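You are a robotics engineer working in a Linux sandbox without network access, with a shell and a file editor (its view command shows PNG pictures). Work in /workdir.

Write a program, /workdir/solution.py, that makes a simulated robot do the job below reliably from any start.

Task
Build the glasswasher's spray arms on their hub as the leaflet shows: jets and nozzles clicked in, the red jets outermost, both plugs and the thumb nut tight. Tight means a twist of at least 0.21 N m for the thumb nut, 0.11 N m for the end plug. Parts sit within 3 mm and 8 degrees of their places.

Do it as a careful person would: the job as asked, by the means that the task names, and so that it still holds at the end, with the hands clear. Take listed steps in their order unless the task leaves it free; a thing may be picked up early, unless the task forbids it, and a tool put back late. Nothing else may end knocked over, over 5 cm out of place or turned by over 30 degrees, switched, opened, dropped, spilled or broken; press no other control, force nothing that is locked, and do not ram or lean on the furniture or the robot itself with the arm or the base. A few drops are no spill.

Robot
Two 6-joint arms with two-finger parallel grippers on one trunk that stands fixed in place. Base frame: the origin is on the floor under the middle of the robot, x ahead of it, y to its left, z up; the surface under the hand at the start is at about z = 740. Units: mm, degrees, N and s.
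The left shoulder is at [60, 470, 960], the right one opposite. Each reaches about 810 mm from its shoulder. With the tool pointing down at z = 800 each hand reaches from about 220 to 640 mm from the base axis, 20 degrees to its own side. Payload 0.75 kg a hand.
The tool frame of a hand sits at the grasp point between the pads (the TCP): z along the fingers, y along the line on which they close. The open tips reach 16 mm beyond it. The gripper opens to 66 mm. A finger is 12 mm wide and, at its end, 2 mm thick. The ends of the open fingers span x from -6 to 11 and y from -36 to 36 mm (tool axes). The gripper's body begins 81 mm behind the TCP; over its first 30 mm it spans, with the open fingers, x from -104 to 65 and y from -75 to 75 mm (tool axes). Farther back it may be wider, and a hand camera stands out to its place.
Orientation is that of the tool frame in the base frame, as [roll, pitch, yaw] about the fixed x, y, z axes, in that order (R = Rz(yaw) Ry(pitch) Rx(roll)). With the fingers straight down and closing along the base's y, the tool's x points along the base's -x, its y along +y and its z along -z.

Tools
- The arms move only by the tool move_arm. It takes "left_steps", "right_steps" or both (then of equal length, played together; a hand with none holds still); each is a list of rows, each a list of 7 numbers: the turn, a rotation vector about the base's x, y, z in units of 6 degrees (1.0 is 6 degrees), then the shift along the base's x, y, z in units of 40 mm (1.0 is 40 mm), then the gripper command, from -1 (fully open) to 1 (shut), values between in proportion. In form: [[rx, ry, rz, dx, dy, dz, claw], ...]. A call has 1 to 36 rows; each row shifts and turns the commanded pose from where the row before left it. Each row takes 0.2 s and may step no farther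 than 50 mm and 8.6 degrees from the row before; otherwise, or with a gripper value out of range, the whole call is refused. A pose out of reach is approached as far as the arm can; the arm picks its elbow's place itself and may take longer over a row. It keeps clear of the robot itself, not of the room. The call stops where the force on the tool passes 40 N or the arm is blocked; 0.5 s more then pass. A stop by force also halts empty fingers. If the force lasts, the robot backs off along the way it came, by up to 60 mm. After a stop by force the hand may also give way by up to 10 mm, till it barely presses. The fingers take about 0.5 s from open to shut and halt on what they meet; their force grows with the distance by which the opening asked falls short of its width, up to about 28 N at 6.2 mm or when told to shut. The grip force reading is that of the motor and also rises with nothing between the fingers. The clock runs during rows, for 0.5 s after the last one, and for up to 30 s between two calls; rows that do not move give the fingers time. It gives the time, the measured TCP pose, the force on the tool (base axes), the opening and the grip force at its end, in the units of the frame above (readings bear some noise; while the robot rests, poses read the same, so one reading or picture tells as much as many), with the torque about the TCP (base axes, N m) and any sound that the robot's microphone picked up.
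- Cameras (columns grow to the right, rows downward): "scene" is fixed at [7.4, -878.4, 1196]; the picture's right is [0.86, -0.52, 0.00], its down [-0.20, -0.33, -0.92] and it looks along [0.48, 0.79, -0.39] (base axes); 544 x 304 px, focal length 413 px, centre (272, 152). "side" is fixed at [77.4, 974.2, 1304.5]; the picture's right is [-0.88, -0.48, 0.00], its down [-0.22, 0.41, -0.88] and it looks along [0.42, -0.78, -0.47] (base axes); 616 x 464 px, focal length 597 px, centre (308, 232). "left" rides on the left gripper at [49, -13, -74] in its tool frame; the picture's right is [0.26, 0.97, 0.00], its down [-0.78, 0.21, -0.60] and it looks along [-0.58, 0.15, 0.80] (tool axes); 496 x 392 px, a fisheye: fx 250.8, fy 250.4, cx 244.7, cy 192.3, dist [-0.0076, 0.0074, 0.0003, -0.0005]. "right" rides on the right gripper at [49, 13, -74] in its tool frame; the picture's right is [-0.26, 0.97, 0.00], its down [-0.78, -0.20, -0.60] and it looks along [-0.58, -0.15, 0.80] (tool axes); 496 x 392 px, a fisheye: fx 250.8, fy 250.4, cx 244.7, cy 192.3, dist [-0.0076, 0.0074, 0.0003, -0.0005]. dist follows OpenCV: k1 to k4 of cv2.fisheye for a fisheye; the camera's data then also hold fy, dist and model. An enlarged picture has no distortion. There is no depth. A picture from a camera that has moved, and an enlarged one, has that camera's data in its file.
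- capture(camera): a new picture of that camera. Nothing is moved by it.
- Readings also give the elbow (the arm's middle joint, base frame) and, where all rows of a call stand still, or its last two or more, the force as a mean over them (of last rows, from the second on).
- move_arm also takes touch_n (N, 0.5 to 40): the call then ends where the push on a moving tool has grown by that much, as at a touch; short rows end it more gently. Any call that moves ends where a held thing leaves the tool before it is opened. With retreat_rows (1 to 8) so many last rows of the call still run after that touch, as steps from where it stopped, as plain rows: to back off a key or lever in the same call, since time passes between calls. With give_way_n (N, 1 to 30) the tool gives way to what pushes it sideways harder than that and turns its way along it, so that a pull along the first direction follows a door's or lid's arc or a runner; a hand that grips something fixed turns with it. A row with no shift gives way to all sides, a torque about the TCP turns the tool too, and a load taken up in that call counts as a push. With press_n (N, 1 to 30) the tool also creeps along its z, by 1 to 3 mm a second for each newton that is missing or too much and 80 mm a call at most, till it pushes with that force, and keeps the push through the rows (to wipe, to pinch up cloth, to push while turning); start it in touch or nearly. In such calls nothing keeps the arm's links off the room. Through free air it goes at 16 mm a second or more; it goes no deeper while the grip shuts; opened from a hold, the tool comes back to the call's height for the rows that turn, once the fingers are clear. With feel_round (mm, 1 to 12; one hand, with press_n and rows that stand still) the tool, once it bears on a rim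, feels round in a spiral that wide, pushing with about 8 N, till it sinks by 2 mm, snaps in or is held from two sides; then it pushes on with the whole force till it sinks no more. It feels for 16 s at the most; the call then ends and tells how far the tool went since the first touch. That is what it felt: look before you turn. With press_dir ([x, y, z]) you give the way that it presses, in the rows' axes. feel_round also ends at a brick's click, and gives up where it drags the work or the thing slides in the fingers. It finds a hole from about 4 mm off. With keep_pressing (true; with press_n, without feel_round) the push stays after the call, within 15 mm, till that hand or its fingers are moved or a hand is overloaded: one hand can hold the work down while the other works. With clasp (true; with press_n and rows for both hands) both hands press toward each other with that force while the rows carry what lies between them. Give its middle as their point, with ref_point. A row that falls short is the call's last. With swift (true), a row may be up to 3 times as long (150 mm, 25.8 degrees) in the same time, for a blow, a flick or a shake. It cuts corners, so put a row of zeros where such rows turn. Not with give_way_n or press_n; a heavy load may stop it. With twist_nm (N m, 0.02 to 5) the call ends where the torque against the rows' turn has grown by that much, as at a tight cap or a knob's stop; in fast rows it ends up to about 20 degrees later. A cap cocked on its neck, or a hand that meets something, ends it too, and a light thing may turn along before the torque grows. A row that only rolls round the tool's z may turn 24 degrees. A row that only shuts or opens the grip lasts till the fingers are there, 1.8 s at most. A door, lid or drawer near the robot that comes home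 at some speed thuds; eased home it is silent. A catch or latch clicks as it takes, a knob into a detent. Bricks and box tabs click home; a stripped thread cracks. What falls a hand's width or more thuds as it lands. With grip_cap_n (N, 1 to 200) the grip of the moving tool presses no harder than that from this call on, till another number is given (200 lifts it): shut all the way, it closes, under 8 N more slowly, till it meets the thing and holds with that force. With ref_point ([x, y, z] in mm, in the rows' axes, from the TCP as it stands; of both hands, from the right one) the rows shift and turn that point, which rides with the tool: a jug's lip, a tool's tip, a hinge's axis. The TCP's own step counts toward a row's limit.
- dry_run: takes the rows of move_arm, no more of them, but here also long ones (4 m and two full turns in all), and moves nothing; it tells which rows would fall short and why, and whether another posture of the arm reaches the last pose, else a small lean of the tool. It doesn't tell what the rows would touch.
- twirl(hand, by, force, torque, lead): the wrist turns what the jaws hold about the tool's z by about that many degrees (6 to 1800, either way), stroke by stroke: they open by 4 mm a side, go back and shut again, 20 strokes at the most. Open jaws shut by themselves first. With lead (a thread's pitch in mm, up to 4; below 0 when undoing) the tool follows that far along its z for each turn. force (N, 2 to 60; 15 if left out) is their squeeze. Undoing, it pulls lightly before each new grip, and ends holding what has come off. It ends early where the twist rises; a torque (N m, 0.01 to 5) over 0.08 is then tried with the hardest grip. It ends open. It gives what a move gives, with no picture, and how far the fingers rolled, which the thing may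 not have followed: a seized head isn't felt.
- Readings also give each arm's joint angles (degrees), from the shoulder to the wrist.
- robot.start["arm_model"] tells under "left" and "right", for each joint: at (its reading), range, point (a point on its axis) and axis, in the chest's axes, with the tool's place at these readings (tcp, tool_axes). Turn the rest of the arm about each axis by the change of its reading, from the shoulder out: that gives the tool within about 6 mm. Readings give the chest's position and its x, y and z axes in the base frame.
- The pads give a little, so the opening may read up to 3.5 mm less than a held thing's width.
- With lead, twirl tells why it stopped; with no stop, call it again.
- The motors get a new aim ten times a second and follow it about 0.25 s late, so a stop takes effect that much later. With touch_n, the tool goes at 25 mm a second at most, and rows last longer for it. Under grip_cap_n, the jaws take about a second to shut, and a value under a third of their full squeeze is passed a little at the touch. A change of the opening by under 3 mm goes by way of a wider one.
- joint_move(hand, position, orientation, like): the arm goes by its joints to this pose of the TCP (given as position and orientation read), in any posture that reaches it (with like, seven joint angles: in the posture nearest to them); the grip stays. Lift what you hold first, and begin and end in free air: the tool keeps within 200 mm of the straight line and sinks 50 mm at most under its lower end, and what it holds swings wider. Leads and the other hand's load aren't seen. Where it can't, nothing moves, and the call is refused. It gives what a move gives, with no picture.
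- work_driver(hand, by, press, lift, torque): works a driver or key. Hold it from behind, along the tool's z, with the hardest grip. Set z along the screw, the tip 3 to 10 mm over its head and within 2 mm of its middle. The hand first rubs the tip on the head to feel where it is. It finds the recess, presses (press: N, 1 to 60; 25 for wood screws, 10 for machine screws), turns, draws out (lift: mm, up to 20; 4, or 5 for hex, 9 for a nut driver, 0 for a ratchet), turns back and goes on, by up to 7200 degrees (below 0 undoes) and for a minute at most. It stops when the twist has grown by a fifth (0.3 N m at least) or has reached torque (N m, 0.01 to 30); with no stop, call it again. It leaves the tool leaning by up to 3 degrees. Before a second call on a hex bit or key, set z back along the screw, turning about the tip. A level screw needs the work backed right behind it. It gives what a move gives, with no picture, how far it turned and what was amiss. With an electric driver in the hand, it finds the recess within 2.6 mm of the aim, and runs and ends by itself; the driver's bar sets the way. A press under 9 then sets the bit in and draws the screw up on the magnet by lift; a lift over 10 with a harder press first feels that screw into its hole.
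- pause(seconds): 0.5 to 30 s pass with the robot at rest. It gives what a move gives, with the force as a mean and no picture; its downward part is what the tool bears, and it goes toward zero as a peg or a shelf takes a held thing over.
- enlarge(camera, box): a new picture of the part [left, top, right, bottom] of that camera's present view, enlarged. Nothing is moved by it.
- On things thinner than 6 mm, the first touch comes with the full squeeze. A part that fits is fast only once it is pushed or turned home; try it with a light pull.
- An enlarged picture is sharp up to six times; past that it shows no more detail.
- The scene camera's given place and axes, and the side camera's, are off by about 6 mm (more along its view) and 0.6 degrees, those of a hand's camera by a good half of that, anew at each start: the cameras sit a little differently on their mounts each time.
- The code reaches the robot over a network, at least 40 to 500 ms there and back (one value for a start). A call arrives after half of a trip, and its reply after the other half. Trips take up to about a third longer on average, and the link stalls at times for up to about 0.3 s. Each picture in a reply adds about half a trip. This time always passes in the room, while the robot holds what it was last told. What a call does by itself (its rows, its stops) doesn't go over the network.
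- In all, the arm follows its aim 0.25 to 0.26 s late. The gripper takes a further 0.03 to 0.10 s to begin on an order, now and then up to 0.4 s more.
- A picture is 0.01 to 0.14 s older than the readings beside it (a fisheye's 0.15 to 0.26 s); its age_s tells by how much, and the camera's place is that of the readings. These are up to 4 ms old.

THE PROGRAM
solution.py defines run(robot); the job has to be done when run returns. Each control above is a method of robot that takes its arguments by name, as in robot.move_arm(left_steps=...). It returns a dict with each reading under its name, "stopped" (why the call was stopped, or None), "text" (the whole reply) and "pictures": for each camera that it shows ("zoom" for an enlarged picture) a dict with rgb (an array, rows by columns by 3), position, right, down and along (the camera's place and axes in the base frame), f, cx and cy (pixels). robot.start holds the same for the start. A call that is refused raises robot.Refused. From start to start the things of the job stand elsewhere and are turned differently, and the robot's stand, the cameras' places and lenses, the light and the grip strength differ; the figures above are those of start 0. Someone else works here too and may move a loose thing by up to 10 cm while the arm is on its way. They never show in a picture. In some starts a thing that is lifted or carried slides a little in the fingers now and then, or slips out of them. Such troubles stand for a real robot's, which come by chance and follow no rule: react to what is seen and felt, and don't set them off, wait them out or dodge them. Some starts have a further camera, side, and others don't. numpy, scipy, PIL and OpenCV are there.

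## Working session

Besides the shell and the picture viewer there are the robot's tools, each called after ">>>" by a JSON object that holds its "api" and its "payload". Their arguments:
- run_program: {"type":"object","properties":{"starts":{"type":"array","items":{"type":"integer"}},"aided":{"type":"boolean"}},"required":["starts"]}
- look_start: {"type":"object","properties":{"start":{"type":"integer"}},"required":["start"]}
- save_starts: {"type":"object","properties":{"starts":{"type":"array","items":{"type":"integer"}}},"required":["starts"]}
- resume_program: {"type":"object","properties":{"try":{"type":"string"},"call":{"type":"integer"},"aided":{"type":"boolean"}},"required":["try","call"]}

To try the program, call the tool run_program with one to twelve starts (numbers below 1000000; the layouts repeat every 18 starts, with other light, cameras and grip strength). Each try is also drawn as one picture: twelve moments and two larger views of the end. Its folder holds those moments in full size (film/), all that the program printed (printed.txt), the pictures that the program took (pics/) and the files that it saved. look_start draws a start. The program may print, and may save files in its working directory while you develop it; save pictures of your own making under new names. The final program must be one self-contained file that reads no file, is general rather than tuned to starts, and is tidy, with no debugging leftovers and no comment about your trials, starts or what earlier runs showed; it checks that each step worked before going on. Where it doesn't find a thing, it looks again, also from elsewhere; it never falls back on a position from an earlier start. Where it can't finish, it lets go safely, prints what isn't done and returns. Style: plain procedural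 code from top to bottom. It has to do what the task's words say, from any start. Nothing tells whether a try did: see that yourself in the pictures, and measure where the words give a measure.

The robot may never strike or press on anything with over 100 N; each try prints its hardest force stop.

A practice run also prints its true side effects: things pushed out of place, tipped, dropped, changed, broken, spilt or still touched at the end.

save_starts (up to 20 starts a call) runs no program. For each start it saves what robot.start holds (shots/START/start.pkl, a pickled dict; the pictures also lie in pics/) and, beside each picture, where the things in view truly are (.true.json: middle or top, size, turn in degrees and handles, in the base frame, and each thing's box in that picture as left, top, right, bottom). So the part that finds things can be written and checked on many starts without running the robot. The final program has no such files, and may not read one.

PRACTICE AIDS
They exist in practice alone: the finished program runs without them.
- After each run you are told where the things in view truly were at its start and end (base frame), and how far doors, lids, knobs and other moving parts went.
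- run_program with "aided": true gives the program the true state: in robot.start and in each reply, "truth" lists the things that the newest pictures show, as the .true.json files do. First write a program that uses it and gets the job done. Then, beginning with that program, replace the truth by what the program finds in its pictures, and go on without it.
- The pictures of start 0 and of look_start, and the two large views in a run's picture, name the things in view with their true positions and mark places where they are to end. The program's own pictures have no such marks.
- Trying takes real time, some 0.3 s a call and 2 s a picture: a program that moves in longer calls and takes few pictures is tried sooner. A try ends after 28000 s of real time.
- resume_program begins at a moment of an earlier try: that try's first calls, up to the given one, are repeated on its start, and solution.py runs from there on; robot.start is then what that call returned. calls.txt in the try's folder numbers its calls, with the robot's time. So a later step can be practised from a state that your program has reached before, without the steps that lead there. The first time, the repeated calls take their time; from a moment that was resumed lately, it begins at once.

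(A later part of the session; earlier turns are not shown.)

View /workdir/dev/o.png

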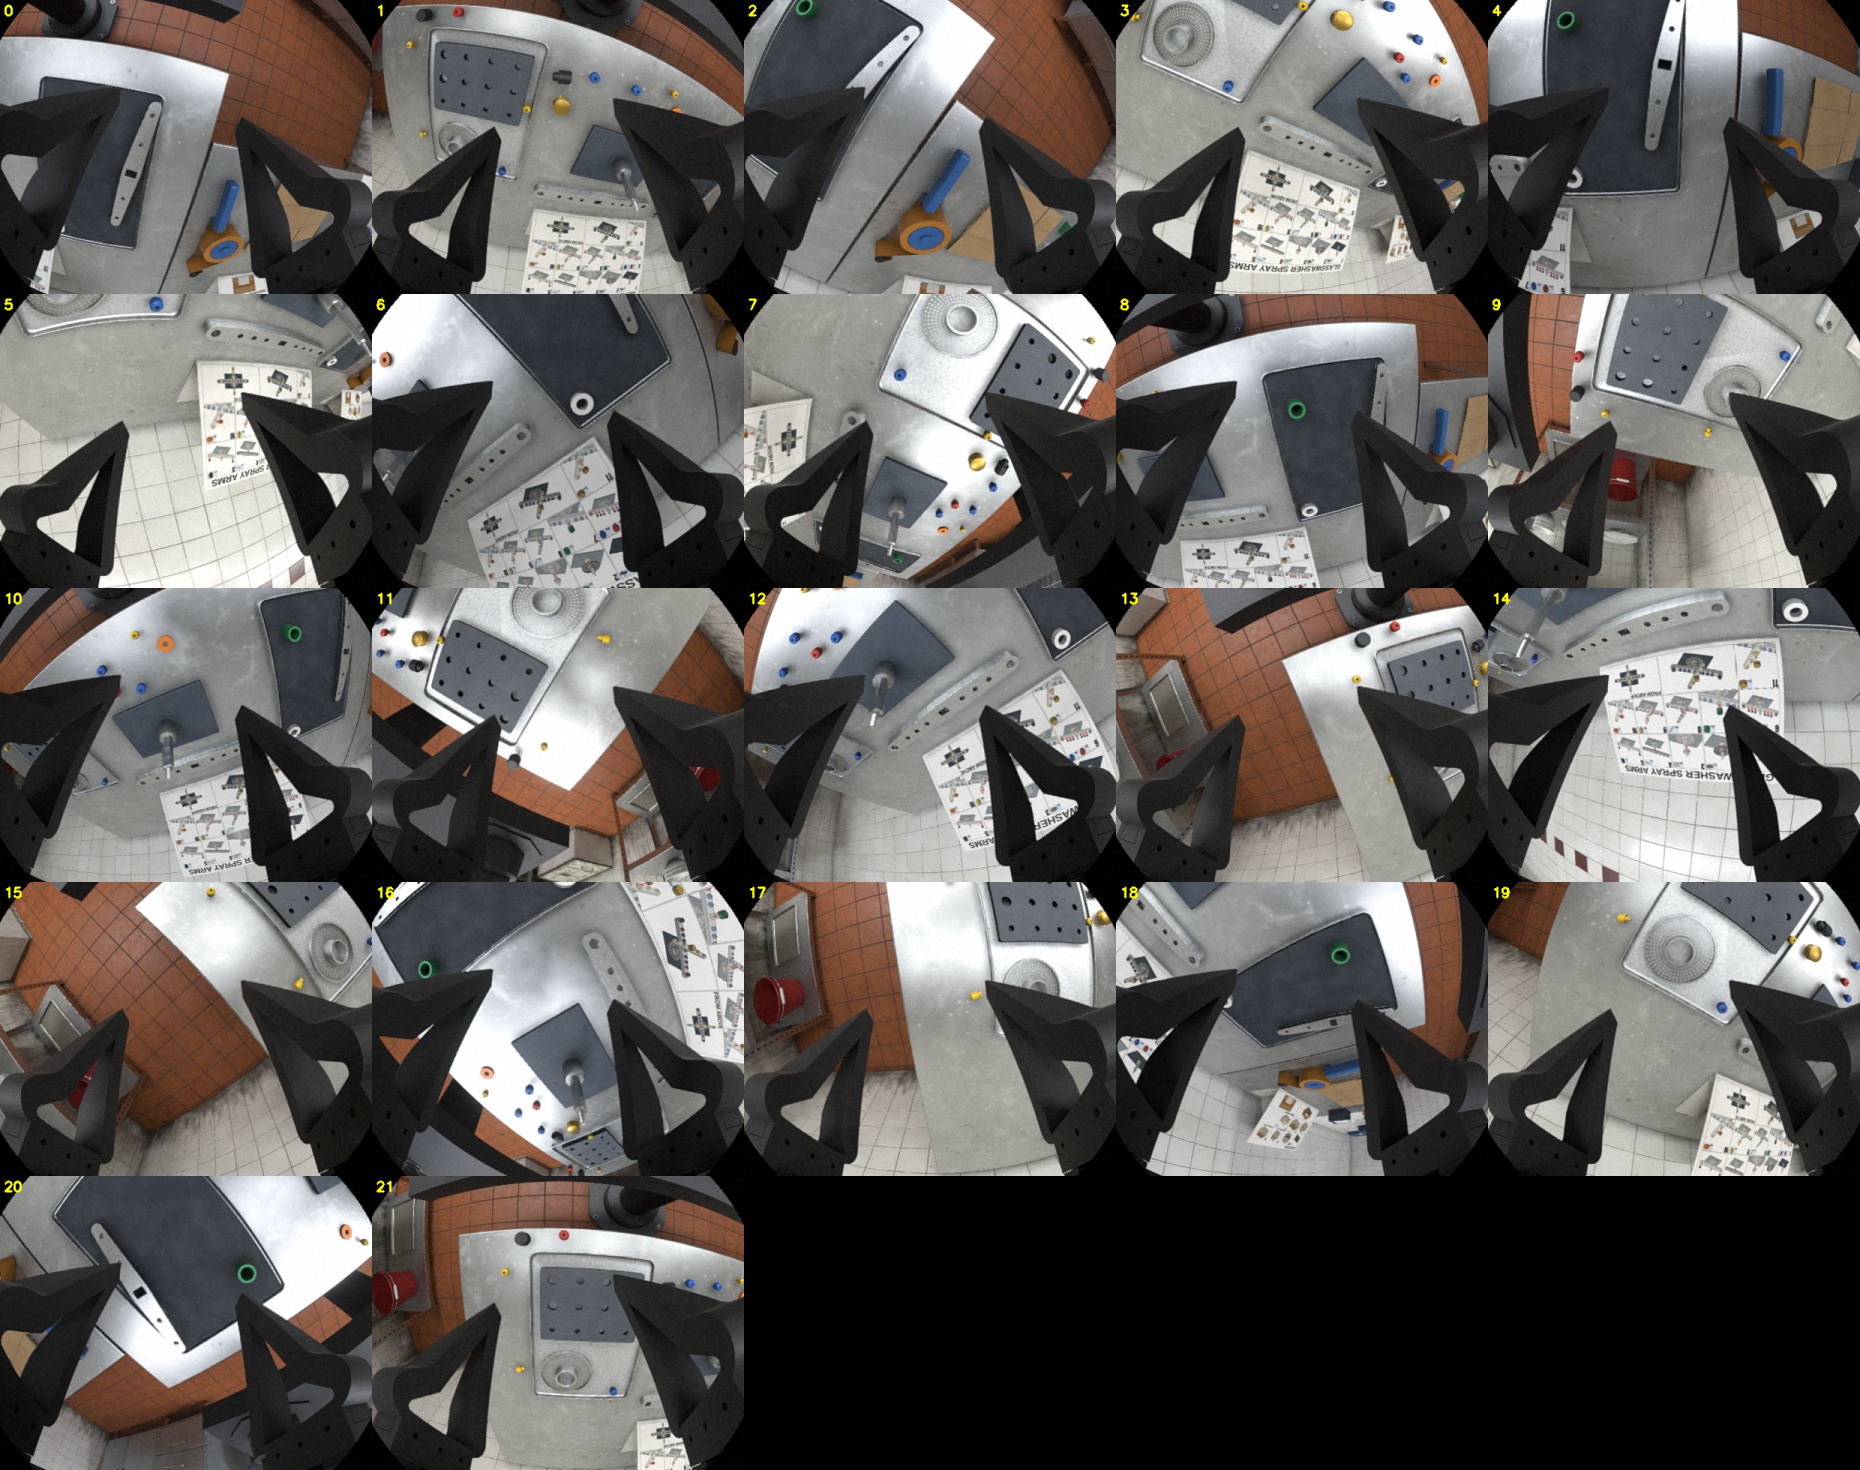

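>>> {"api": "run_program", "payload": {"starts": [0,1,2,3,5,6,7,8,9,10,11,12], "aided": true}}

```text
start 0: the program ran to its end; ended at 57 s after 35 calls; force stops 0; side effects: none; picture: runs/014_start0/film.png
truly, at the start (base frame, mm): spray arm hub middle [501.0, 114.0, 816.0], turned 77.0 degrees; scrap screen middle [551.0, -278.0, 757.0], turned -90.0 degrees; bearing ring middle [695.0, 560.0, 746.0], turned -22.0 degrees; wash arm middle [509.0, 306.0, 759.0], turned -1.0 degrees; spacer sleeve middle [344.0, 477.0, 761.0], turned -119.0 degrees; rinse arm middle [511.0, 381.0, 756.0], turned -91.0 degrees; thrust washer middle [339.0, 149.0, 744.0], turned 96.0 degrees; thumb nut middle [268.0, -390.0, 750.0], turned 133.0 degrees; wash jet middle [581.0, -59.0, 751.0], turned 150.0 degrees; wash jet middle [322.0, -77.0, 751.0], turned -138.0 degrees; wash jet middle [276.0, 37.0, 751.0], turned 13.0 degrees; wash jet middle [321.0, 4.0, 751.0], turned 120.0 degrees; drive jet middle [481.0, -471.0, 751.0], turned -5.0 degrees; drive jet middle [599.0, -106.0, 751.0], turned -171.0 degrees; end plug middle [414.0, -117.0, 756.0], turned 150.0 degrees; end plug middle [522.0, -437.0, 756.0], turned 15.0 degrees
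truly, at the end (base frame, mm): spray arm hub middle [501.0, 114.0, 816.0], turned 77.0 degrees; scrap screen middle [551.0, -278.0, 757.0], turned -90.0 degrees; bearing ring middle [695.0, 560.0, 746.0], turned -22.0 degrees; wash arm middle [509.0, 306.0, 759.0], turned -1.0 degrees; spacer sleeve middle [344.0, 477.0, 761.0], turned -119.0 degrees; rinse arm middle [511.0, 381.0, 756.0], turned -91.0 degrees; thrust washer middle [339.0, 149.0, 744.0], turned 96.0 degrees; thumb nut middle [268.0, -390.0, 750.0], turned 133.0 degrees; wash jet middle [581.0, -59.0, 751.0], turned 150.0 degrees; wash jet middle [322.0, -77.0, 751.0], turned -138.0 degrees; wash jet middle [276.0, 37.0, 751.0], turned 13.0 degrees; wash jet middle [321.0, 4.0, 751.0], turned 120.0 degrees; drive jet middle [481.0, -471.0, 751.0], turned -5.0 degrees; drive jet middle [599.0, -106.0, 751.0], turned -171.0 degrees; end plug middle [414.0, -117.0, 756.0], turned 150.0 degrees; end plug middle [522.0, -437.0, 756.0], turned 15.0 degrees

start 1: the program ran to its end; ended at 56 s after 35 calls; force stops 0; side effects: none; picture: runs/014_start1/film.png
truly, at the start (base frame, mm): spray arm hub middle [545.0, 0.0, 816.0], turned -90.0 degrees; scrap screen middle [605.0, -370.0, 757.0], turned -90.0 degrees; bearing ring middle [623.0, 161.0, 746.0], turned 68.0 degrees; wash arm middle [540.0, 265.0, 759.0], turned 0.0 degrees; spacer sleeve middle [539.0, 140.0, 753.0], turned -57.0 degrees; rinse arm middle [540.0, 340.0, 756.0], turned -90.0 degrees; thrust washer middle [339.0, 200.0, 744.0], turned 75.0 degrees; thumb nut middle [582.0, -507.0, 750.0], turned 11.0 degrees; wash jet middle [367.0, -259.0, 755.0], turned 58.0 degrees; wash jet middle [432.0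, -148.0, 751.0], turned 72.0 degrees; wash jet middle [337.0, -393.0, 751.0], turned 15.0 degrees; wash jet middle [367.0, -309.0, 755.0], turned 89.0 degrees; drive jet middle [575.0, -191.0, 751.0], turned -94.0 degrees; drive jet middle [379.0, -45.0, 751.0], turned 122.0 degrees; end plug middle [525.0, -183.0, 756.0], turned 77.0 degrees; end plug middle [546.0, -271.0, 760.0], turned -11.0 degrees
truly, at the end (base frame, mm): spray arm hub middle [545.0, 0.0, 816.0], turned -90.0 degrees; scrap screen middle [605.0, -370.0, 757.0], turned -90.0 degrees; bearing ring middle [623.0, 161.0, 746.0], turned 68.0 degrees; wash arm middle [540.0, 265.0, 759.0], turned 0.0 degrees; spacer sleeve middle [539.0, 140.0, 753.0], turned -57.0 degrees; rinse arm middle [540.0, 340.0, 756.0], turned -90.0 degrees; thrust washer middle [339.0, 200.0, 744.0], turned 75.0 degrees; thumb nut middle [582.0, -507.0, 750.0], turned 11.0 degrees; wash jet middle [367.0, -259.0, 755.0], turned 58.0 degrees; wash jet middle [432.0, -148.0, 751.0], turned 72.0 degrees; wash jet middle [337.0, -393.0, 751.0], turned 15.0 degrees; wash jet middle [367.0, -309.0, 755.0], turned 89.0 degrees; drive jet middle [575.0, -191.0, 751.0], turned -94.0 degrees; drive jet middle [379.0, -45.0, 751.0], turned 122.0 degrees; end plug middle [525.0, -183.0, 756.0], turned 77.0 degrees; end plug middle [546.0, -271.0, 760.0], turned -11.0 degrees

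start 2: the program ran to its end; ended at 64 s after 35 calls; force stops 0; side effects: none; picture: runs/014_start2/film.png
truly, at the start (base frame, mm): spray arm hub middle [557.0, -203.0, 816.0], turned 8.0 degrees; scrap screen middle [555.0, -520.0, 757.0], turned -90.0 degrees; bearing ring middle [465.0, 20.0, 746.0], turned -133.0 degrees; wash arm middle [490.0, 115.0, 759.0], turned 0.0 degrees; spacer sleeve middle [574.0, 253.0, 761.0], turned 111.0 degrees; rinse arm middle [490.0, 190.0, 756.0], turned -90.0 degrees; thrust washer middle [392.0, 352.0, 744.0], turned 5.0 degrees; thumb nut middle [358.0, -336.0, 750.0], turned 18.0 degrees; wash jet middle [663.0, -351.0, 751.0], turned -156.0 degrees; wash jet middle [316.0, -114.0, 751.0], turned -143.0 degrees; wash jet middle [287.0, -400.0, 751.0], turned 2.0 degrees; wash jet middle [362.0, -667.0, 751.0], turned -152.0 degrees; drive jet middle [643.0, -402.0, 751.0], turned -15.0 degrees; drive jet middle [549.0, -334.0, 751.0], turned 127.0 degrees; end plug middle [316.0, -648.0, 756.0], turned 168.0 degrees; end plug middle [495.0, -404.0, 760.0], turned -77.0 degrees
truly, at the end (base frame, mm): spray arm hub middle [557.0, -203.0, 816.0], turned 8.0 degrees; scrap screen middle [555.0, -520.0, 757.0], turned -90.0 degrees; bearing ring middle [465.0, 20.0, 746.0], turned -133.0 degrees; wash arm middle [490.0, 115.0, 759.0], turned 0.0 degrees; spacer sleeve middle [574.0, 253.0, 761.0], turned 111.0 degrees; rinse arm middle [490.0, 190.0, 756.0], turned -90.0 degrees; thrust washer middle [392.0, 352.0, 744.0], turned 5.0 degrees; thumb nut middle [358.0, -336.0, 750.0], turned 18.0 degrees; wash jet middle [663.0, -351.0, 751.0], turned -156.0 degrees; wash jet middle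 [316.0, -114.0, 751.0], turned -143.0 degrees; wash jet middle [287.0, -400.0, 751.0], turned 2.0 degrees; wash jet middle [362.0, -667.0, 751.0], turned -152.0 degrees; drive jet middle [643.0, -402.0, 751.0], turned -15.0 degrees; drive jet middle [549.0, -334.0, 751.0], turned 127.0 degrees; end plug middle [316.0, -648.0, 756.0], turned 168.0 degrees; end plug middle [495.0, -404.0, 760.0], turned -77.0 degrees

start 3: the program ran to its end; ended at 55 s after 35 calls; force stops 0; side effects: none; picture: runs/014_start3/film.png
truly, at the start (base frame, mm): spray arm hub middle [457.0, 28.0, 816.0], turned -83.0 degrees; scrap screen middle [555.0, -320.0, 757.0], turned -90.0 degrees; bearing ring middle [526.0, 448.0, 754.0], turned 5.0 degrees; wash arm middle [490.0, 315.0, 759.0], turned 0.0 degrees; spacer sleeve middle [565.0, 181.0, 753.0], turned -173.0 degrees; rinse arm middle [479.0, 596.0, 748.0], turned 90.0 degrees; thrust washer middle [634.0, 374.0, 752.0], turned -97.0 degrees; thumb nut middle [635.0, 63.0, 750.0], turned -61.0 degrees; wash jet middle [532.0, -417.0, 749.0], turned 133.0 degrees; wash jet middle [671.0, -273.0, 751.0], turned 140.0 degrees; wash jet middle [523.0, -129.0, 751.0], turned -150.0 degrees; wash jet middle [281.0, -341.0, 751.0], turned 102.0 degrees; drive jet middle [438.0, -439.0, 751.0], turned 24.0 degrees; drive jet middle [421.0, -132.0, 751.0], turned 73.0 degrees; end plug middle [294.0, -101.0, 756.0], turned 71.0 degrees; end plug middle [312.0, -186.0, 760.0], turned -100.0 degrees
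truly, at the end (base frame, mm): spray arm hub middle [457.0, 28.0, 816.0], turned -83.0 degrees; scrap screen middle [555.0, -320.0, 757.0], turned -90.0 degrees; bearing ring middle [526.0, 448.0, 754.0], turned 5.0 degrees; wash arm middle [490.0, 315.0, 759.0], turned 0.0 degrees; spacer sleeve middle [565.0, 181.0, 753.0], turned -173.0 degrees; rinse arm middle [479.0, 596.0, 748.0], turned 90.0 degrees; thrust washer middle [634.0, 374.0, 752.0], turned -97.0 degrees; thumb nut middle [635.0, 63.0, 750.0], turned -61.0 degrees; wash jet middle [532.0, -417.0, 749.0], turned 133.0 degrees; wash jet middle [671.0, -273.0, 751.0], turned 140.0 degrees; wash jet middle [281.0, -341.0, 751.0], turned 102.0 degrees; drive jet middle [438.0, -439.0, 751.0], turned 24.0 degrees; drive jet middle [421.0, -132.0, 751.0], turned 73.0 degrees; end plug middle [294.0, -101.0, 756.0], turned 71.0 degrees; end plug middle [312.0, -186.0, 760.0], turned -100.0 degrees; rinse nozzle middle [312.0, -286.0, 754.0], turned 47.0 degrees

start 5: the program ran to its end; ended at 55 s after 35 calls; force stops 0; side effects: none; picture: runs/014_start5/film.png
truly, at the start (base frame, mm): spray arm hub middle [435.0, 169.0, 816.0], turned 91.0 degrees; scrap screen middle [555.0, -220.0, 757.0], turned -90.0 degrees; bearing ring middle [620.0, 569.0, 754.0], turned 165.0 degrees; wash arm middle [651.0, 160.0, 751.0], turned -95.0 degrees; spacer sleeve middle [356.0, 326.0, 753.0], turned -36.0 degrees; rinse arm middle [488.0, 507.0, 756.0], turned -90.0 degrees; thrust washer middle [660.0, 495.0, 752.0], turned 118.0 degrees; thumb nut middle [574.0, 45.0, 750.0], turned 148.0 degrees; wash jet middle [583.0, 108.0, 751.0], turned -20.0 degrees; wash jet middle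 [516.0, -130.0, 755.0], turned 156.0 degrees; wash jet middle [483.0, -355.0, 751.0], turned 109.0 degrees; wash jet middle [304.0, -331.0, 751.0], turned 82.0 degrees; drive jet middle [312.0, 61.0, 751.0], turned 167.0 degrees; drive jet middle [314.0, -212.0, 755.0], turned -41.0 degrees; end plug middle [347.0, -2.0, 756.0], turned 113.0 degrees; end plug middle [286.0, -105.0, 756.0], turned 34.0 degrees
truly, at the end (base frame, mm): spray arm hub middle [435.0, 169.0, 816.0], turned 91.0 degrees; scrap screen middle [555.0, -220.0, 757.0], turned -90.0 degrees; bearing ring middle [620.0, 569.0, 754.0], turned 165.0 degrees; wash arm middle [651.0, 160.0, 751.0], turned -95.0 degrees; spacer sleeve middle [356.0, 326.0, 753.0], turned -36.0 degrees; rinse arm middle [488.0, 507.0, 756.0], turned -90.0 degrees; thrust washer middle [660.0, 495.0, 752.0], turned 118.0 degrees; thumb nut middle [574.0, 45.0, 750.0], turned 148.0 degrees; wash jet middle [583.0, 108.0, 751.0], turned -20.0 degrees; wash jet middle [516.0, -130.0, 755.0], turned 156.0 degrees; wash jet middle [483.0, -355.0, 751.0], turned 109.0 degrees; wash jet middle [304.0, -331.0, 751.0], turned 82.0 degrees; drive jet middle [312.0, 61.0, 751.0], turned 167.0 degrees; drive jet middle [314.0, -212.0, 755.0], turned -41.0 degrees; end plug middle [347.0, -2.0, 756.0], turned 113.0 degrees; end plug middle [286.0, -105.0, 756.0], turned 34.0 degrees

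start 6: the program ran to its end; ended at 57 s after 35 calls; force stops 0; side effects: none; picture: runs/014_start6/film.png
truly, at the start (base frame, mm): spray arm hub middle [565.0, 150.0, 816.0], turned -23.0 degrees; scrap screen middle [605.0, -270.0, 757.0], turned -90.0 degrees; bearing ring middle [544.0, 511.0, 754.0], turned 7.0 degrees; wash arm middle [540.0, 365.0, 759.0], turned 0.0 degrees; spacer sleeve middle [583.0, 602.0, 753.0], turned -107.0 degrees; rinse arm middle [540.0, 440.0, 756.0], turned -90.0 degrees; thrust washer middle [432.0, 496.0, 752.0], turned -47.0 degrees; thumb nut middle [670.0, -79.0, 750.0], turned 98.0 degrees; wash jet middle [515.0, 6.0, 751.0], turned -133.0 degrees; wash jet middle [365.0, -241.0, 753.0], turned 75.0 degrees; wash jet middle [412.0, -60.0, 751.0], turned 59.0 degrees; wash jet middle [451.0, -72.0, 751.0], turned 75.0 degrees; drive jet middle [338.0, -285.0, 751.0], turned -31.0 degrees; drive jet middle [341.0, 14.0, 751.0], turned 146.0 degrees; end plug middle [383.0, -410.0, 756.0], turned 83.0 degrees; end plug middle [741.0, -213.0, 756.0], turned -145.0 degrees
truly, at the end (base frame, mm): spray arm hub middle [565.0, 150.0, 816.0], turned -23.0 degrees; scrap screen middle [605.0, -270.0, 757.0], turned -90.0 degrees; bearing ring middle [544.0, 511.0, 754.0], turned 7.0 degrees; wash arm middle [540.0, 365.0, 759.0], turned 0.0 degrees; spacer sleeve middle [583.0, 602.0, 753.0], turned -107.0 degrees; rinse arm middle [540.0, 440.0, 756.0], turned -90.0 degrees; thrust washer middle [432.0, 496.0, 752.0], turned -47.0 degrees; thumb nut middle [670.0, -79.0, 750.0], turned 98.0 degrees; wash jet middle [515.0, 6.0, 751.0], turned -133.0 degrees; wash jet middle [365.0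, -241.0, 753.0], turned 75.0 degrees; wash jet middle [412.0, -60.0, 751.0], turned 59.0 degrees; wash jet middle [451.0, -72.0, 751.0], turned 75.0 degrees; drive jet middle [338.0, -285.0, 751.0], turned -31.0 degrees; drive jet middle [341.0, 14.0, 751.0], turned 146.0 degrees; end plug middle [383.0, -410.0, 756.0], turned 83.0 degrees; end plug middle [741.0, -213.0, 756.0], turned -145.0 degrees

start 7: the program ran to its end; ended at 60 s after 35 calls; force stops 0; side effects: none; picture: runs/014_start7/film.png
truly, at the start (base frame, mm): spray arm hub middle [564.0, 45.0, 816.0], turned -73.0 degrees; scrap screen middle [543.0, -309.0, 757.0], turned -8.0 degrees; bearing ring middle [561.0, 218.0, 746.0], turned -145.0 degrees; wash arm middle [473.0, 346.0, 759.0], turned -4.0 degrees; spacer sleeve middle [336.0, 170.0, 753.0], turned 46.0 degrees; rinse arm middle [477.0, 421.0, 756.0], turned -94.0 degrees; thrust washer middle [462.0, 202.0, 744.0], turned 135.0 degrees; thumb nut middle [316.0, -123.0, 750.0], turned -158.0 degrees; wash jet middle [673.0, -185.0, 751.0], turned -128.0 degrees; wash jet middle [591.0, -185.0, 755.0], turned 13.0 degrees; wash jet middle [469.0, -177.0, 756.0], turned 78.0 degrees; wash jet middle [346.0, 107.0, 751.0], turned -133.0 degrees; drive jet middle [420.0, -419.0, 751.0], turned 108.0 degrees; drive jet middle [540.0, -136.0, 751.0], turned 130.0 degrees; end plug middle [407.0, -131.0, 756.0], turned -91.0 degrees; end plug middle [355.0, -49.0, 756.0], turned -159.0 degrees
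truly, at the end (base frame, mm): spray arm hub middle [564.0, 45.0, 816.0], turned -73.0 degrees; scrap screen middle [543.0, -309.0, 757.0], turned -8.0 degrees; bearing ring middle [561.0, 218.0, 746.0], turned -145.0 degrees; wash arm middle [473.0, 346.0, 759.0], turned -4.0 degrees; spacer sleeve middle [336.0, 170.0, 753.0], turned 46.0 degrees; rinse arm middle [477.0, 421.0, 756.0], turned -94.0 degrees; thrust washer middle [462.0, 202.0, 744.0], turned 135.0 degrees; thumb nut middle [316.0, -123.0, 750.0], turned -158.0 degrees; wash jet middle [673.0, -185.0, 751.0], turned -128.0 degrees; wash jet middle [591.0, -185.0, 755.0], turned 13.0 degrees; wash jet middle [469.0, -177.0, 756.0], turned 78.0 degrees; wash jet middle [346.0, 107.0, 751.0], turned -133.0 degrees; drive jet middle [420.0, -419.0, 751.0], turned 108.0 degrees; drive jet middle [540.0, -136.0, 751.0], turned 130.0 degrees; end plug middle [407.0, -131.0, 756.0], turned -91.0 degrees; end plug middle [355.0, -49.0, 756.0], turned -159.0 degrees

start 8: the program ran to its end; ended at 70 s after 35 calls; force stops 0; side effects: none; picture: runs/014_start8/film.png
truly, at the start (base frame, mm): spray arm hub middle [496.0, 166.0, 816.0], turned -96.0 degrees; scrap screen middle [555.0, -270.0, 757.0], turned -90.0 degrees; bearing ring middle [543.0, 598.0, 746.0], turned 150.0 degrees; wash arm middle [653.0, 121.0, 751.0], turned -95.0 degrees; spacer sleeve middle [456.0, 374.0, 761.0], turned -171.0 degrees; rinse arm middle [490.0, 440.0, 756.0], turned -90.0 degrees; thrust washer middle [439.0, 501.0, 752.0], turned -152.0 degrees; thumb nut middle [380.0, 105.0, 750.0], turned 103.0 degrees; wash jet middle [398.0, -302.0, 758.0], turned -28.0 degrees; wash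 jet middle [528.0, -138.0, 755.0], turned -131.0 degrees; wash jet middle [653.0, -344.0, 751.0], turned -163.0 degrees; wash jet middle [290.0, -144.0, 751.0], turned -109.0 degrees; drive jet middle [375.0, -382.0, 751.0], turned -141.0 degrees; drive jet middle [484.0, -163.0, 755.0], turned 117.0 degrees; end plug middle [702.0, -163.0, 756.0], turned 22.0 degrees; end plug middle [273.0, -188.0, 756.0], turned 67.0 degrees
truly, at the end (base frame, mm): spray arm hub middle [496.0, 166.0, 816.0], turned -96.0 degrees; scrap screen middle [555.0, -270.0, 757.0], turned -90.0 degrees; bearing ring middle [543.0, 598.0, 746.0], turned 150.0 degrees; wash arm middle [653.0, 121.0, 751.0], turned -95.0 degrees; spacer sleeve middle [456.0, 374.0, 761.0], turned -171.0 degrees; rinse arm middle [490.0, 440.0, 756.0], turned -90.0 degrees; thrust washer middle [439.0, 501.0, 752.0], turned -152.0 degrees; thumb nut middle [380.0, 105.0, 750.0], turned 103.0 degrees; wash jet middle [398.0, -302.0, 758.0], turned -28.0 degrees; wash jet middle [528.0, -138.0, 755.0], turned -131.0 degrees; wash jet middle [653.0, -344.0, 751.0], turned -163.0 degrees; wash jet middle [290.0, -144.0, 751.0], turned -109.0 degrees; drive jet middle [375.0, -382.0, 751.0], turned -141.0 degrees; drive jet middle [484.0, -163.0, 755.0], turned 117.0 degrees; end plug middle [702.0, -163.0, 756.0], turned 22.0 degrees; end plug middle [273.0, -188.0, 756.0], turned 67.0 degrees

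start 9: the program ran to its end; ended at 59 s after 35 calls; force stops 0; side effects: none; picture: runs/014_start9/film.png
truly, at the start (base frame, mm): spray arm hub middle [579.0, 80.0, 816.0], turned -2.0 degrees; scrap screen middle [554.0, -293.0, 757.0], turned -53.0 degrees; bearing ring middle [645.0, 510.0, 755.0], turned 25.0 degrees; wash arm middle [476.0, 335.0, 759.0], turned -5.0 degrees; spacer sleeve middle [613.0, 224.0, 753.0], turned -47.0 degrees; rinse arm middle [412.0, 208.0, 748.0], turned -82.0 degrees; thrust washer middle [514.0, 482.0, 752.0], turned 123.0 degrees; thumb nut middle [509.0, -101.0, 750.0], turned -180.0 degrees; wash jet middle [318.0, -30.0, 751.0], turned -129.0 degrees; wash jet middle [549.0, -462.0, 751.0], turned -3.0 degrees; wash jet middle [681.0, -245.0, 751.0], turned 70.0 degrees; wash jet middle [486.0, -446.0, 751.0], turned 82.0 degrees; drive jet middle [430.0, -423.0, 751.0], turned 21.0 degrees; drive jet middle [603.0, -95.0, 751.0], turned 30.0 degrees; end plug middle [436.0, 58.0, 756.0], turned 48.0 degrees; end plug middle [329.0, -122.0, 756.0], turned 7.0 degrees
truly, at the end (base frame, mm): spray arm hub middle [579.0, 80.0, 816.0], turned -2.0 degrees; scrap screen middle [554.0, -293.0, 757.0], turned -53.0 degrees; bearing ring middle [645.0, 510.0, 755.0], turned 25.0 degrees; wash arm middle [476.0, 335.0, 759.0], turned -5.0 degrees; spacer sleeve middle [613.0, 224.0, 753.0], turned -47.0 degrees; rinse arm middle [412.0, 208.0, 748.0], turned -82.0 degrees; thrust washer middle [514.0, 482.0, 752.0], turned 123.0 degrees; thumb nut middle [509.0, -101.0, 750.0], turned -180.0 degrees; wash jet middle [318.0, -30.0, 751.0], turned -129.0 degrees; wash jet middle [549.0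, -462.0, 751.0], turned -3.0 degrees; wash jet middle [681.0, -245.0, 751.0], turned 70.0 degrees; wash jet middle [486.0, -446.0, 751.0], turned 82.0 degrees; drive jet middle [430.0, -423.0, 751.0], turned 21.0 degrees; drive jet middle [603.0, -95.0, 751.0], turned 30.0 degrees; end plug middle [436.0, 58.0, 756.0], turned 48.0 degrees; end plug middle [329.0, -122.0, 756.0], turned 7.0 degrees

start 10: the program ran to its end; ended at 55 s after 35 calls; force stops 0; side effects: none; picture: runs/014_start10/film.png
truly, at the start (base frame, mm): spray arm hub middle [572.0, 144.0, 816.0], turned -49.0 degrees; scrap screen middle [555.0, -220.0, 757.0], turned -90.0 degrees; bearing ring middle [503.0, 323.0, 746.0], turned 28.0 degrees; wash arm middle [512.0, 435.0, 759.0], turned -2.0 degrees; spacer sleeve middle [338.0, 277.0, 753.0], turned 98.0 degrees; rinse arm middle [515.0, 510.0, 756.0], turned -92.0 degrees; thrust washer middle [335.0, 204.0, 744.0], turned -64.0 degrees; thumb nut middle [361.0, 72.0, 750.0], turned -135.0 degrees; wash jet middle [303.0, 66.0, 751.0], turned -23.0 degrees; wash jet middle [667.0, -85.0, 751.0], turned 15.0 degrees; wash jet middle [514.0, -99.0, 755.0], turned 48.0 degrees; wash jet middle [434.0, -26.0, 751.0], turned -105.0 degrees; drive jet middle [404.0, -397.0, 751.0], turned 7.0 degrees; drive jet middle [372.0, -305.0, 751.0], turned -39.0 degrees; end plug middle [579.0, -331.0, 756.0], turned -101.0 degrees; end plug middle [332.0, -29.0, 756.0], turned -18.0 degrees
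truly, at the end (base frame, mm): spray arm hub middle [572.0, 144.0, 816.0], turned -49.0 degrees; scrap screen middle [555.0, -220.0, 757.0], turned -90.0 degrees; bearing ring middle [503.0, 323.0, 746.0], turned 28.0 degrees; wash arm middle [512.0, 435.0, 759.0], turned -2.0 degrees; spacer sleeve middle [338.0, 277.0, 753.0], turned 98.0 degrees; rinse arm middle [515.0, 510.0, 756.0], turned -92.0 degrees; thrust washer middle [335.0, 204.0, 744.0], turned -64.0 degrees; thumb nut middle [361.0, 72.0, 750.0], turned -135.0 degrees; wash jet middle [303.0, 66.0, 751.0], turned -23.0 degrees; wash jet middle [667.0, -85.0, 751.0], turned 15.0 degrees; wash jet middle [514.0, -99.0, 755.0], turned 48.0 degrees; wash jet middle [434.0, -26.0, 751.0], turned -105.0 degrees; drive jet middle [404.0, -397.0, 751.0], turned 7.0 degrees; drive jet middle [372.0, -305.0, 751.0], turned -39.0 degrees; end plug middle [579.0, -331.0, 756.0], turned -101.0 degrees; end plug middle [332.0, -29.0, 756.0], turned -18.0 degrees

start 11: the program ran to its end; ended at 61 s after 35 calls; force stops 0; side effects: none; picture: runs/014_start11/film.png
truly, at the start (base frame, mm): spray arm hub middle [568.0, 61.0, 816.0], turned -123.0 degrees; scrap screen middle [555.0, -270.0, 757.0], turned -90.0 degrees; bearing ring middle [633.0, 236.0, 746.0], turned 73.0 degrees; wash arm middle [355.0, 97.0, 751.0], turned 88.0 degrees; spacer sleeve middle [461.0, 273.0, 753.0], turned 118.0 degrees; rinse arm middle [486.0, 466.0, 756.0], turned 91.0 degrees; thrust washer middle [566.0, 219.0, 744.0], turned 86.0 degrees; thumb nut middle [597.0, -144.0, 754.0], turned 49.0 degrees; wash jet middle [281.0, -268.0, 751.0], turned -134.0 degrees; wash jet middle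 [483.0, -354.0, 751.0], turned -151.0 degrees; wash jet middle [436.0, -127.0, 756.0], turned -81.0 degrees; wash jet middle [718.0, -162.0, 751.0], turned -65.0 degrees; drive jet middle [411.0, -442.0, 751.0], turned -88.0 degrees; drive jet middle [307.0, -374.0, 751.0], turned -15.0 degrees; end plug middle [311.0, -226.0, 760.0], turned 159.0 degrees; end plug middle [292.0, -30.0, 756.0], turned -116.0 degrees
truly, at the end (base frame, mm): spray arm hub middle [568.0, 61.0, 816.0], turned -123.0 degrees; scrap screen middle [555.0, -270.0, 757.0], turned -90.0 degrees; bearing ring middle [633.0, 236.0, 746.0], turned 73.0 degrees; wash arm middle [355.0, 97.0, 751.0], turned 88.0 degrees; spacer sleeve middle [461.0, 273.0, 753.0], turned 118.0 degrees; rinse arm middle [486.0, 466.0, 756.0], turned 91.0 degrees; thrust washer middle [566.0, 219.0, 744.0], turned 86.0 degrees; thumb nut middle [597.0, -144.0, 754.0], turned 49.0 degrees; wash jet middle [281.0, -268.0, 751.0], turned -134.0 degrees; wash jet middle [483.0, -354.0, 751.0], turned -151.0 degrees; wash jet middle [436.0, -127.0, 756.0], turned -81.0 degrees; wash jet middle [718.0, -162.0, 751.0], turned -65.0 degrees; drive jet middle [411.0, -442.0, 751.0], turned -88.0 degrees; drive jet middle [307.0, -374.0, 751.0], turned -15.0 degrees; end plug middle [311.0, -226.0, 760.0], turned 159.0 degrees; end plug middle [292.0, -30.0, 756.0], turned -116.0 degrees

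start 12: the program ran to its end; ended at 60 s after 35 calls; force stops 0; side effects: none; picture: runs/014_start12/film.png
truly, at the start (base frame, mm): spray arm hub middle [495.0, 150.0, 816.0], turned -90.0 degrees; scrap screen middle [555.0, -220.0, 757.0], turned -90.0 degrees; bearing ring middle [671.0, 549.0, 754.0], turned -163.0 degrees; wash arm middle [498.0, 399.0, 759.0], turned -6.0 degrees; spacer sleeve middle [456.0, 293.0, 753.0], turned 136.0 degrees; rinse arm middle [505.0, 474.0, 756.0], turned -96.0 degrees; thrust washer middle [502.0, 682.0, 744.0], turned -59.0 degrees; thumb nut middle [660.0, -119.0, 750.0], turned -28.0 degrees; wash jet middle [313.0, -176.0, 755.0], turned -15.0 degrees; wash jet middle [540.0, -13.0, 751.0], turned 132.0 degrees; wash jet middle [287.0, 50.0, 751.0], turned 149.0 degrees; wash jet middle [393.0, 45.0, 751.0], turned 126.0 degrees; drive jet middle [348.0, 74.0, 751.0], turned -33.0 degrees; drive jet middle [333.0, 22.0, 751.0], turned -48.0 degrees; end plug middle [578.0, -344.0, 752.0], turned -8.0 degrees; end plug middle [440.0, -361.0, 756.0], turned -136.0 degrees
truly, at the end (base frame, mm): spray arm hub middle [495.0, 150.0, 816.0], turned -90.0 degrees; scrap screen middle [555.0, -220.0, 757.0], turned -90.0 degrees; bearing ring middle [671.0, 549.0, 754.0], turned -163.0 degrees; wash arm middle [498.0, 399.0, 759.0], turned -6.0 degrees; spacer sleeve middle [456.0, 293.0, 753.0], turned 136.0 degrees; rinse arm middle [505.0, 474.0, 756.0], turned -96.0 degrees; thrust washer middle [502.0, 682.0, 744.0], turned -59.0 degrees; thumb nut middle [660.0, -119.0, 750.0], turned -28.0 degrees; wash jet middle [313.0, -176.0, 755.0], turned -15.0 degrees; wash jet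 middle [540.0, -13.0, 751.0], turned 132.0 degrees; wash jet middle [287.0, 50.0, 751.0], turned 149.0 degrees; wash jet middle [393.0, 45.0, 751.0], turned 126.0 degrees; drive jet middle [348.0, 74.0, 751.0], turned -33.0 degrees; drive jet middle [333.0, 22.0, 751.0], turned -48.0 degrees; end plug middle [578.0, -344.0, 752.0], turned -8.0 degrees; end plug middle [440.0, -361.0, 756.0], turned -136.0 degrees
```

>>> {"api": "run_program", "payload": {"starts": [13,14,15,16,17], "aided": true}}

```text
start 13: the program ran to its end; ended at 74 s after 35 calls; force stops 0; side effects: none; picture: runs/015_start13/film.png
truly, at the start (base frame, mm): spray arm hub middle [556.0, 146.0, 816.0], turned -126.0 degrees; scrap screen middle [605.0, -270.0, 757.0], turned -90.0 degrees; bearing ring middle [505.0, 631.0, 746.0], turned -14.0 degrees; wash arm middle [515.0, 358.0, 759.0], turned 0.0 degrees; spacer sleeve middle [483.0, 482.0, 761.0], turned 168.0 degrees; rinse arm middle [515.0, 433.0, 756.0], turned -90.0 degrees; thrust washer middle [580.0, 530.0, 752.0], turned -105.0 degrees; thumb nut middle [632.0, -28.0, 750.0], turned -12.0 degrees; wash jet middle [321.0, -307.0, 751.0], turned -45.0 degrees; wash jet middle [658.0, -128.0, 755.0], turned 101.0 degrees; wash jet middle [412.0, 93.0, 751.0], turned 13.0 degrees; wash jet middle [400.0, -80.0, 751.0], turned -24.0 degrees; drive jet middle [458.0, -447.0, 751.0], turned 63.0 degrees; drive jet middle [371.0, 91.0, 751.0], turned -139.0 degrees; end plug middle [326.0, -255.0, 756.0], turned -136.0 degrees; end plug middle [345.0, -409.0, 756.0], turned -91.0 degrees
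truly, at the end (base frame, mm): spray arm hub middle [556.0, 146.0, 816.0], turned -126.0 degrees; scrap screen middle [605.0, -270.0, 757.0], turned -90.0 degrees; bearing ring middle [505.0, 631.0, 746.0], turned -14.0 degrees; wash arm middle [515.0, 358.0, 759.0], turned 0.0 degrees; spacer sleeve middle [483.0, 482.0, 761.0], turned 168.0 degrees; rinse arm middle [515.0, 433.0, 756.0], turned -90.0 degrees; thrust washer middle [580.0, 530.0, 752.0], turned -105.0 degrees; thumb nut middle [632.0, -28.0, 750.0], turned -12.0 degrees; wash jet middle [321.0, -307.0, 751.0], turned -45.0 degrees; wash jet middle [658.0, -128.0, 755.0], turned 101.0 degrees; wash jet middle [412.0, 93.0, 751.0], turned 13.0 degrees; wash jet middle [400.0, -80.0, 751.0], turned -24.0 degrees; drive jet middle [458.0, -447.0, 751.0], turned 63.0 degrees; drive jet middle [371.0, 91.0, 751.0], turned -139.0 degrees; end plug middle [326.0, -255.0, 756.0], turned -136.0 degrees; end plug middle [345.0, -409.0, 756.0], turned -91.0 degrees

start 14: the program ran to its end; ended at 63 s after 35 calls; force stops 0; side effects: none; picture: runs/015_start14/film.png
truly, at the start (base frame, mm): spray arm hub middle [534.0, 27.0, 816.0], turned 4.0 degrees; scrap screen middle [555.0, -420.0, 757.0], turned -90.0 degrees; bearing ring middle [601.0, 450.0, 746.0], turned -108.0 degrees; wash arm middle [515.0, 189.0, 759.0], turned 0.0 degrees; spacer sleeve middle [663.0, 336.0, 761.0], turned 112.0 degrees; rinse arm middle [515.0, 264.0, 756.0], turned -90.0 degrees; thrust washer middle [315.0, 94.0, 744.0], turned -156.0 degrees; thumb nut middle [320.0, -581.0, 750.0], turned -144.0 degrees; wash jet middle [394.0, -13.0, 751.0], turned -83.0 degrees; wash jet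 middle [633.0, -134.0, 751.0], turned -116.0 degrees; wash jet middle [374.0, -275.0, 756.0], turned 9.0 degrees; wash jet middle [567.0, -177.0, 751.0], turned 50.0 degrees; drive jet middle [648.0, -222.0, 751.0], turned -136.0 degrees; drive jet middle [273.0, -418.0, 751.0], turned 52.0 degrees; end plug middle [366.0, -223.0, 756.0], turned 122.0 degrees; end plug middle [276.0, -362.0, 756.0], turned -47.0 degrees
truly, at the end (base frame, mm): spray arm hub middle [534.0, 27.0, 816.0], turned 4.0 degrees; scrap screen middle [555.0, -420.0, 757.0], turned -90.0 degrees; bearing ring middle [601.0, 450.0, 746.0], turned -108.0 degrees; wash arm middle [515.0, 189.0, 759.0], turned 0.0 degrees; spacer sleeve middle [663.0, 336.0, 761.0], turned 112.0 degrees; rinse arm middle [515.0, 264.0, 756.0], turned -90.0 degrees; thrust washer middle [315.0, 94.0, 744.0], turned -156.0 degrees; thumb nut middle [320.0, -581.0, 750.0], turned -144.0 degrees; wash jet middle [394.0, -13.0, 751.0], turned -83.0 degrees; wash jet middle [633.0, -134.0, 751.0], turned -116.0 degrees; wash jet middle [374.0, -275.0, 756.0], turned 9.0 degrees; wash jet middle [567.0, -177.0, 751.0], turned 50.0 degrees; drive jet middle [648.0, -222.0, 751.0], turned -136.0 degrees; drive jet middle [273.0, -418.0, 751.0], turned 52.0 degrees; end plug middle [366.0, -223.0, 756.0], turned 122.0 degrees; end plug middle [276.0, -362.0, 756.0], turned -47.0 degrees

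start 15: the program ran to its end; ended at 58 s after 35 calls; force stops 0; side effects: none; picture: runs/015_start15/film.png
truly, at the start (base frame, mm): spray arm hub middle [448.0, -51.0, 816.0], turned -162.0 degrees; scrap screen middle [547.0, -433.0, 757.0], turned 8.0 degrees; bearing ring middle [488.0, 86.0, 746.0], turned 178.0 degrees; wash arm middle [494.0, 265.0, 759.0], turned 6.0 degrees; spacer sleeve middle [407.0, 92.0, 753.0], turned 102.0 degrees; rinse arm middle [486.0, 340.0, 756.0], turned -84.0 degrees; thrust washer middle [344.0, 413.0, 752.0], turned 87.0 degrees; thumb nut middle [649.0, -74.0, 750.0], turned -16.0 degrees; wash jet middle [445.0, -276.0, 756.0], turned 158.0 degrees; wash jet middle [592.0, -219.0, 751.0], turned -107.0 degrees; wash jet middle [287.0, -372.0, 751.0], turned -1.0 degrees; wash jet middle [596.0, -142.0, 751.0], turned 15.0 degrees; drive jet middle [458.0, -227.0, 751.0], turned 65.0 degrees; drive jet middle [572.0, -548.0, 751.0], turned -121.0 degrees; end plug middle [386.0, -188.0, 756.0], turned 129.0 degrees; end plug middle [663.0, -353.0, 756.0], turned -34.0 degrees
truly, at the end (base frame, mm): spray arm hub middle [448.0, -51.0, 816.0], turned -162.0 degrees; scrap screen middle [547.0, -433.0, 757.0], turned 8.0 degrees; bearing ring middle [488.0, 86.0, 746.0], turned 178.0 degrees; wash arm middle [494.0, 265.0, 759.0], turned 6.0 degrees; spacer sleeve middle [407.0, 92.0, 753.0], turned 102.0 degrees; rinse arm middle [486.0, 340.0, 756.0], turned -84.0 degrees; thrust washer middle [344.0, 413.0, 752.0], turned 87.0 degrees; thumb nut middle [649.0, -74.0, 750.0], turned -16.0 degrees; wash jet middle [445.0, -276.0, 756.0], turned 158.0 degrees; wash jet middle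 [592.0, -219.0, 751.0], turned -107.0 degrees; wash jet middle [287.0, -372.0, 751.0], turned -1.0 degrees; wash jet middle [596.0, -142.0, 751.0], turned 15.0 degrees; drive jet middle [458.0, -227.0, 751.0], turned 65.0 degrees; drive jet middle [572.0, -548.0, 751.0], turned -121.0 degrees; end plug middle [386.0, -188.0, 756.0], turned 129.0 degrees; end plug middle [663.0, -353.0, 756.0], turned -34.0 degrees

start 16: the program ran to its end; ended at 56 s after 35 calls; force stops 0; side effects: none; picture: runs/015_start16/film.png
truly, at the start (base frame, mm): spray arm hub middle [471.0, -297.0, 816.0], turned -119.0 degrees; scrap screen middle [555.0, -620.0, 757.0], turned -90.0 degrees; bearing ring middle [436.0, -8.0, 754.0], turned 172.0 degrees; wash arm middle [516.0, -104.0, 751.0], turned -173.0 degrees; spacer sleeve middle [389.0, 240.0, 753.0], turned -44.0 degrees; rinse arm middle [465.0, 89.0, 756.0], turned -90.0 degrees; thrust washer middle [609.0, 261.0, 744.0], turned -128.0 degrees; thumb nut middle [593.0, -500.0, 754.0], turned -71.0 degrees; wash jet middle [640.0, -493.0, 751.0], turned 138.0 degrees; wash jet middle [348.0, -782.0, 751.0], turned 101.0 degrees; wash jet middle [559.0, -446.0, 751.0], turned 154.0 degrees; wash jet middle [518.0, -726.0, 751.0], turned -13.0 degrees; drive jet middle [427.0, -453.0, 751.0], turned -111.0 degrees; drive jet middle [433.0, -730.0, 751.0], turned -74.0 degrees; end plug middle [284.0, -372.0, 756.0], turned -118.0 degrees; end plug middle [281.0, -430.0, 756.0], turned 164.0 degrees
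truly, at the end (base frame, mm): spray arm hub middle [471.0, -297.0, 816.0], turned -119.0 degrees; scrap screen middle [555.0, -620.0, 757.0], turned -90.0 degrees; bearing ring middle [436.0, -8.0, 754.0], turned 172.0 degrees; wash arm middle [516.0, -104.0, 751.0], turned -173.0 degrees; spacer sleeve middle [389.0, 240.0, 753.0], turned -44.0 degrees; rinse arm middle [465.0, 89.0, 756.0], turned -90.0 degrees; thrust washer middle [609.0, 261.0, 744.0], turned -128.0 degrees; thumb nut middle [593.0, -500.0, 754.0], turned -71.0 degrees; wash jet middle [640.0, -493.0, 751.0], turned 138.0 degrees; wash jet middle [348.0, -782.0, 751.0], turned 101.0 degrees; wash jet middle [559.0, -446.0, 751.0], turned 154.0 degrees; wash jet middle [518.0, -726.0, 751.0], turned -13.0 degrees; drive jet middle [427.0, -453.0, 751.0], turned -111.0 degrees; drive jet middle [433.0, -730.0, 751.0], turned -74.0 degrees; end plug middle [284.0, -372.0, 756.0], turned -118.0 degrees; end plug middle [281.0, -430.0, 756.0], turned 164.0 degrees

start 17: the program ran to its end; ended at 68 s after 35 calls; force stops 0; side effects: none; picture: runs/015_start17/film.png
truly, at the start (base frame, mm): spray arm hub middle [562.0, -186.0, 816.0], turned 109.0 degrees; scrap screen middle [555.0, -520.0, 757.0], turned -90.0 degrees; bearing ring middle [484.0, 20.0, 746.0], turned 43.0 degrees; wash arm middle [490.0, 115.0, 759.0], turned 0.0 degrees; spacer sleeve middle [461.0, 354.0, 753.0], turned 129.0 degrees; rinse arm middle [490.0, 190.0, 756.0], turned -90.0 degrees; thrust washer middle [523.0, 365.0, 744.0], turned 32.0 degrees; thumb nut middle [403.0, -656.0, 750.0], turned 59.0 degrees; wash jet middle [422.0, -320.0, 751.0], turned -167.0 degrees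; wash jet middle [484.0, -378.0, 755.0], turned 109.0 degrees; wash jet middle [556.0, -632.0, 751.0], turned -39.0 degrees; wash jet middle [592.0, -409.0, 755.0], turned -153.0 degrees; drive jet middle [312.0, -185.0, 751.0], turned -105.0 degrees; drive jet middle [381.0, -327.0, 751.0], turned -116.0 degrees; end plug middle [329.0, -324.0, 756.0], turned -4.0 degrees; end plug middle [475.0, -656.0, 756.0], turned -84.0 degrees
truly, at the end (base frame, mm): spray arm hub middle [562.0, -186.0, 816.0], turned 109.0 degrees; scrap screen middle [555.0, -520.0, 757.0], turned -90.0 degrees; bearing ring middle [484.0, 20.0, 746.0], turned 43.0 degrees; wash arm middle [490.0, 115.0, 759.0], turned 0.0 degrees; spacer sleeve middle [461.0, 354.0, 753.0], turned 129.0 degrees; rinse arm middle [490.0, 190.0, 756.0], turned -90.0 degrees; thrust washer middle [523.0, 365.0, 744.0], turned 32.0 degrees; thumb nut middle [403.0, -656.0, 750.0], turned 59.0 degrees; wash jet middle [422.0, -320.0, 751.0], turned -167.0 degrees; wash jet middle [484.0, -378.0, 755.0], turned 109.0 degrees; wash jet middle [556.0, -632.0, 751.0], turned -39.0 degrees; wash jet middle [592.0, -409.0, 755.0], turned -153.0 degrees; drive jet middle [312.0, -185.0, 751.0], turned -105.0 degrees; drive jet middle [381.0, -327.0, 751.0], turned -116.0 degrees; end plug middle [329.0, -324.0, 756.0], turned -4.0 degrees; end plug middle [475.0, -656.0, 756.0], turned -84.0 degrees
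```

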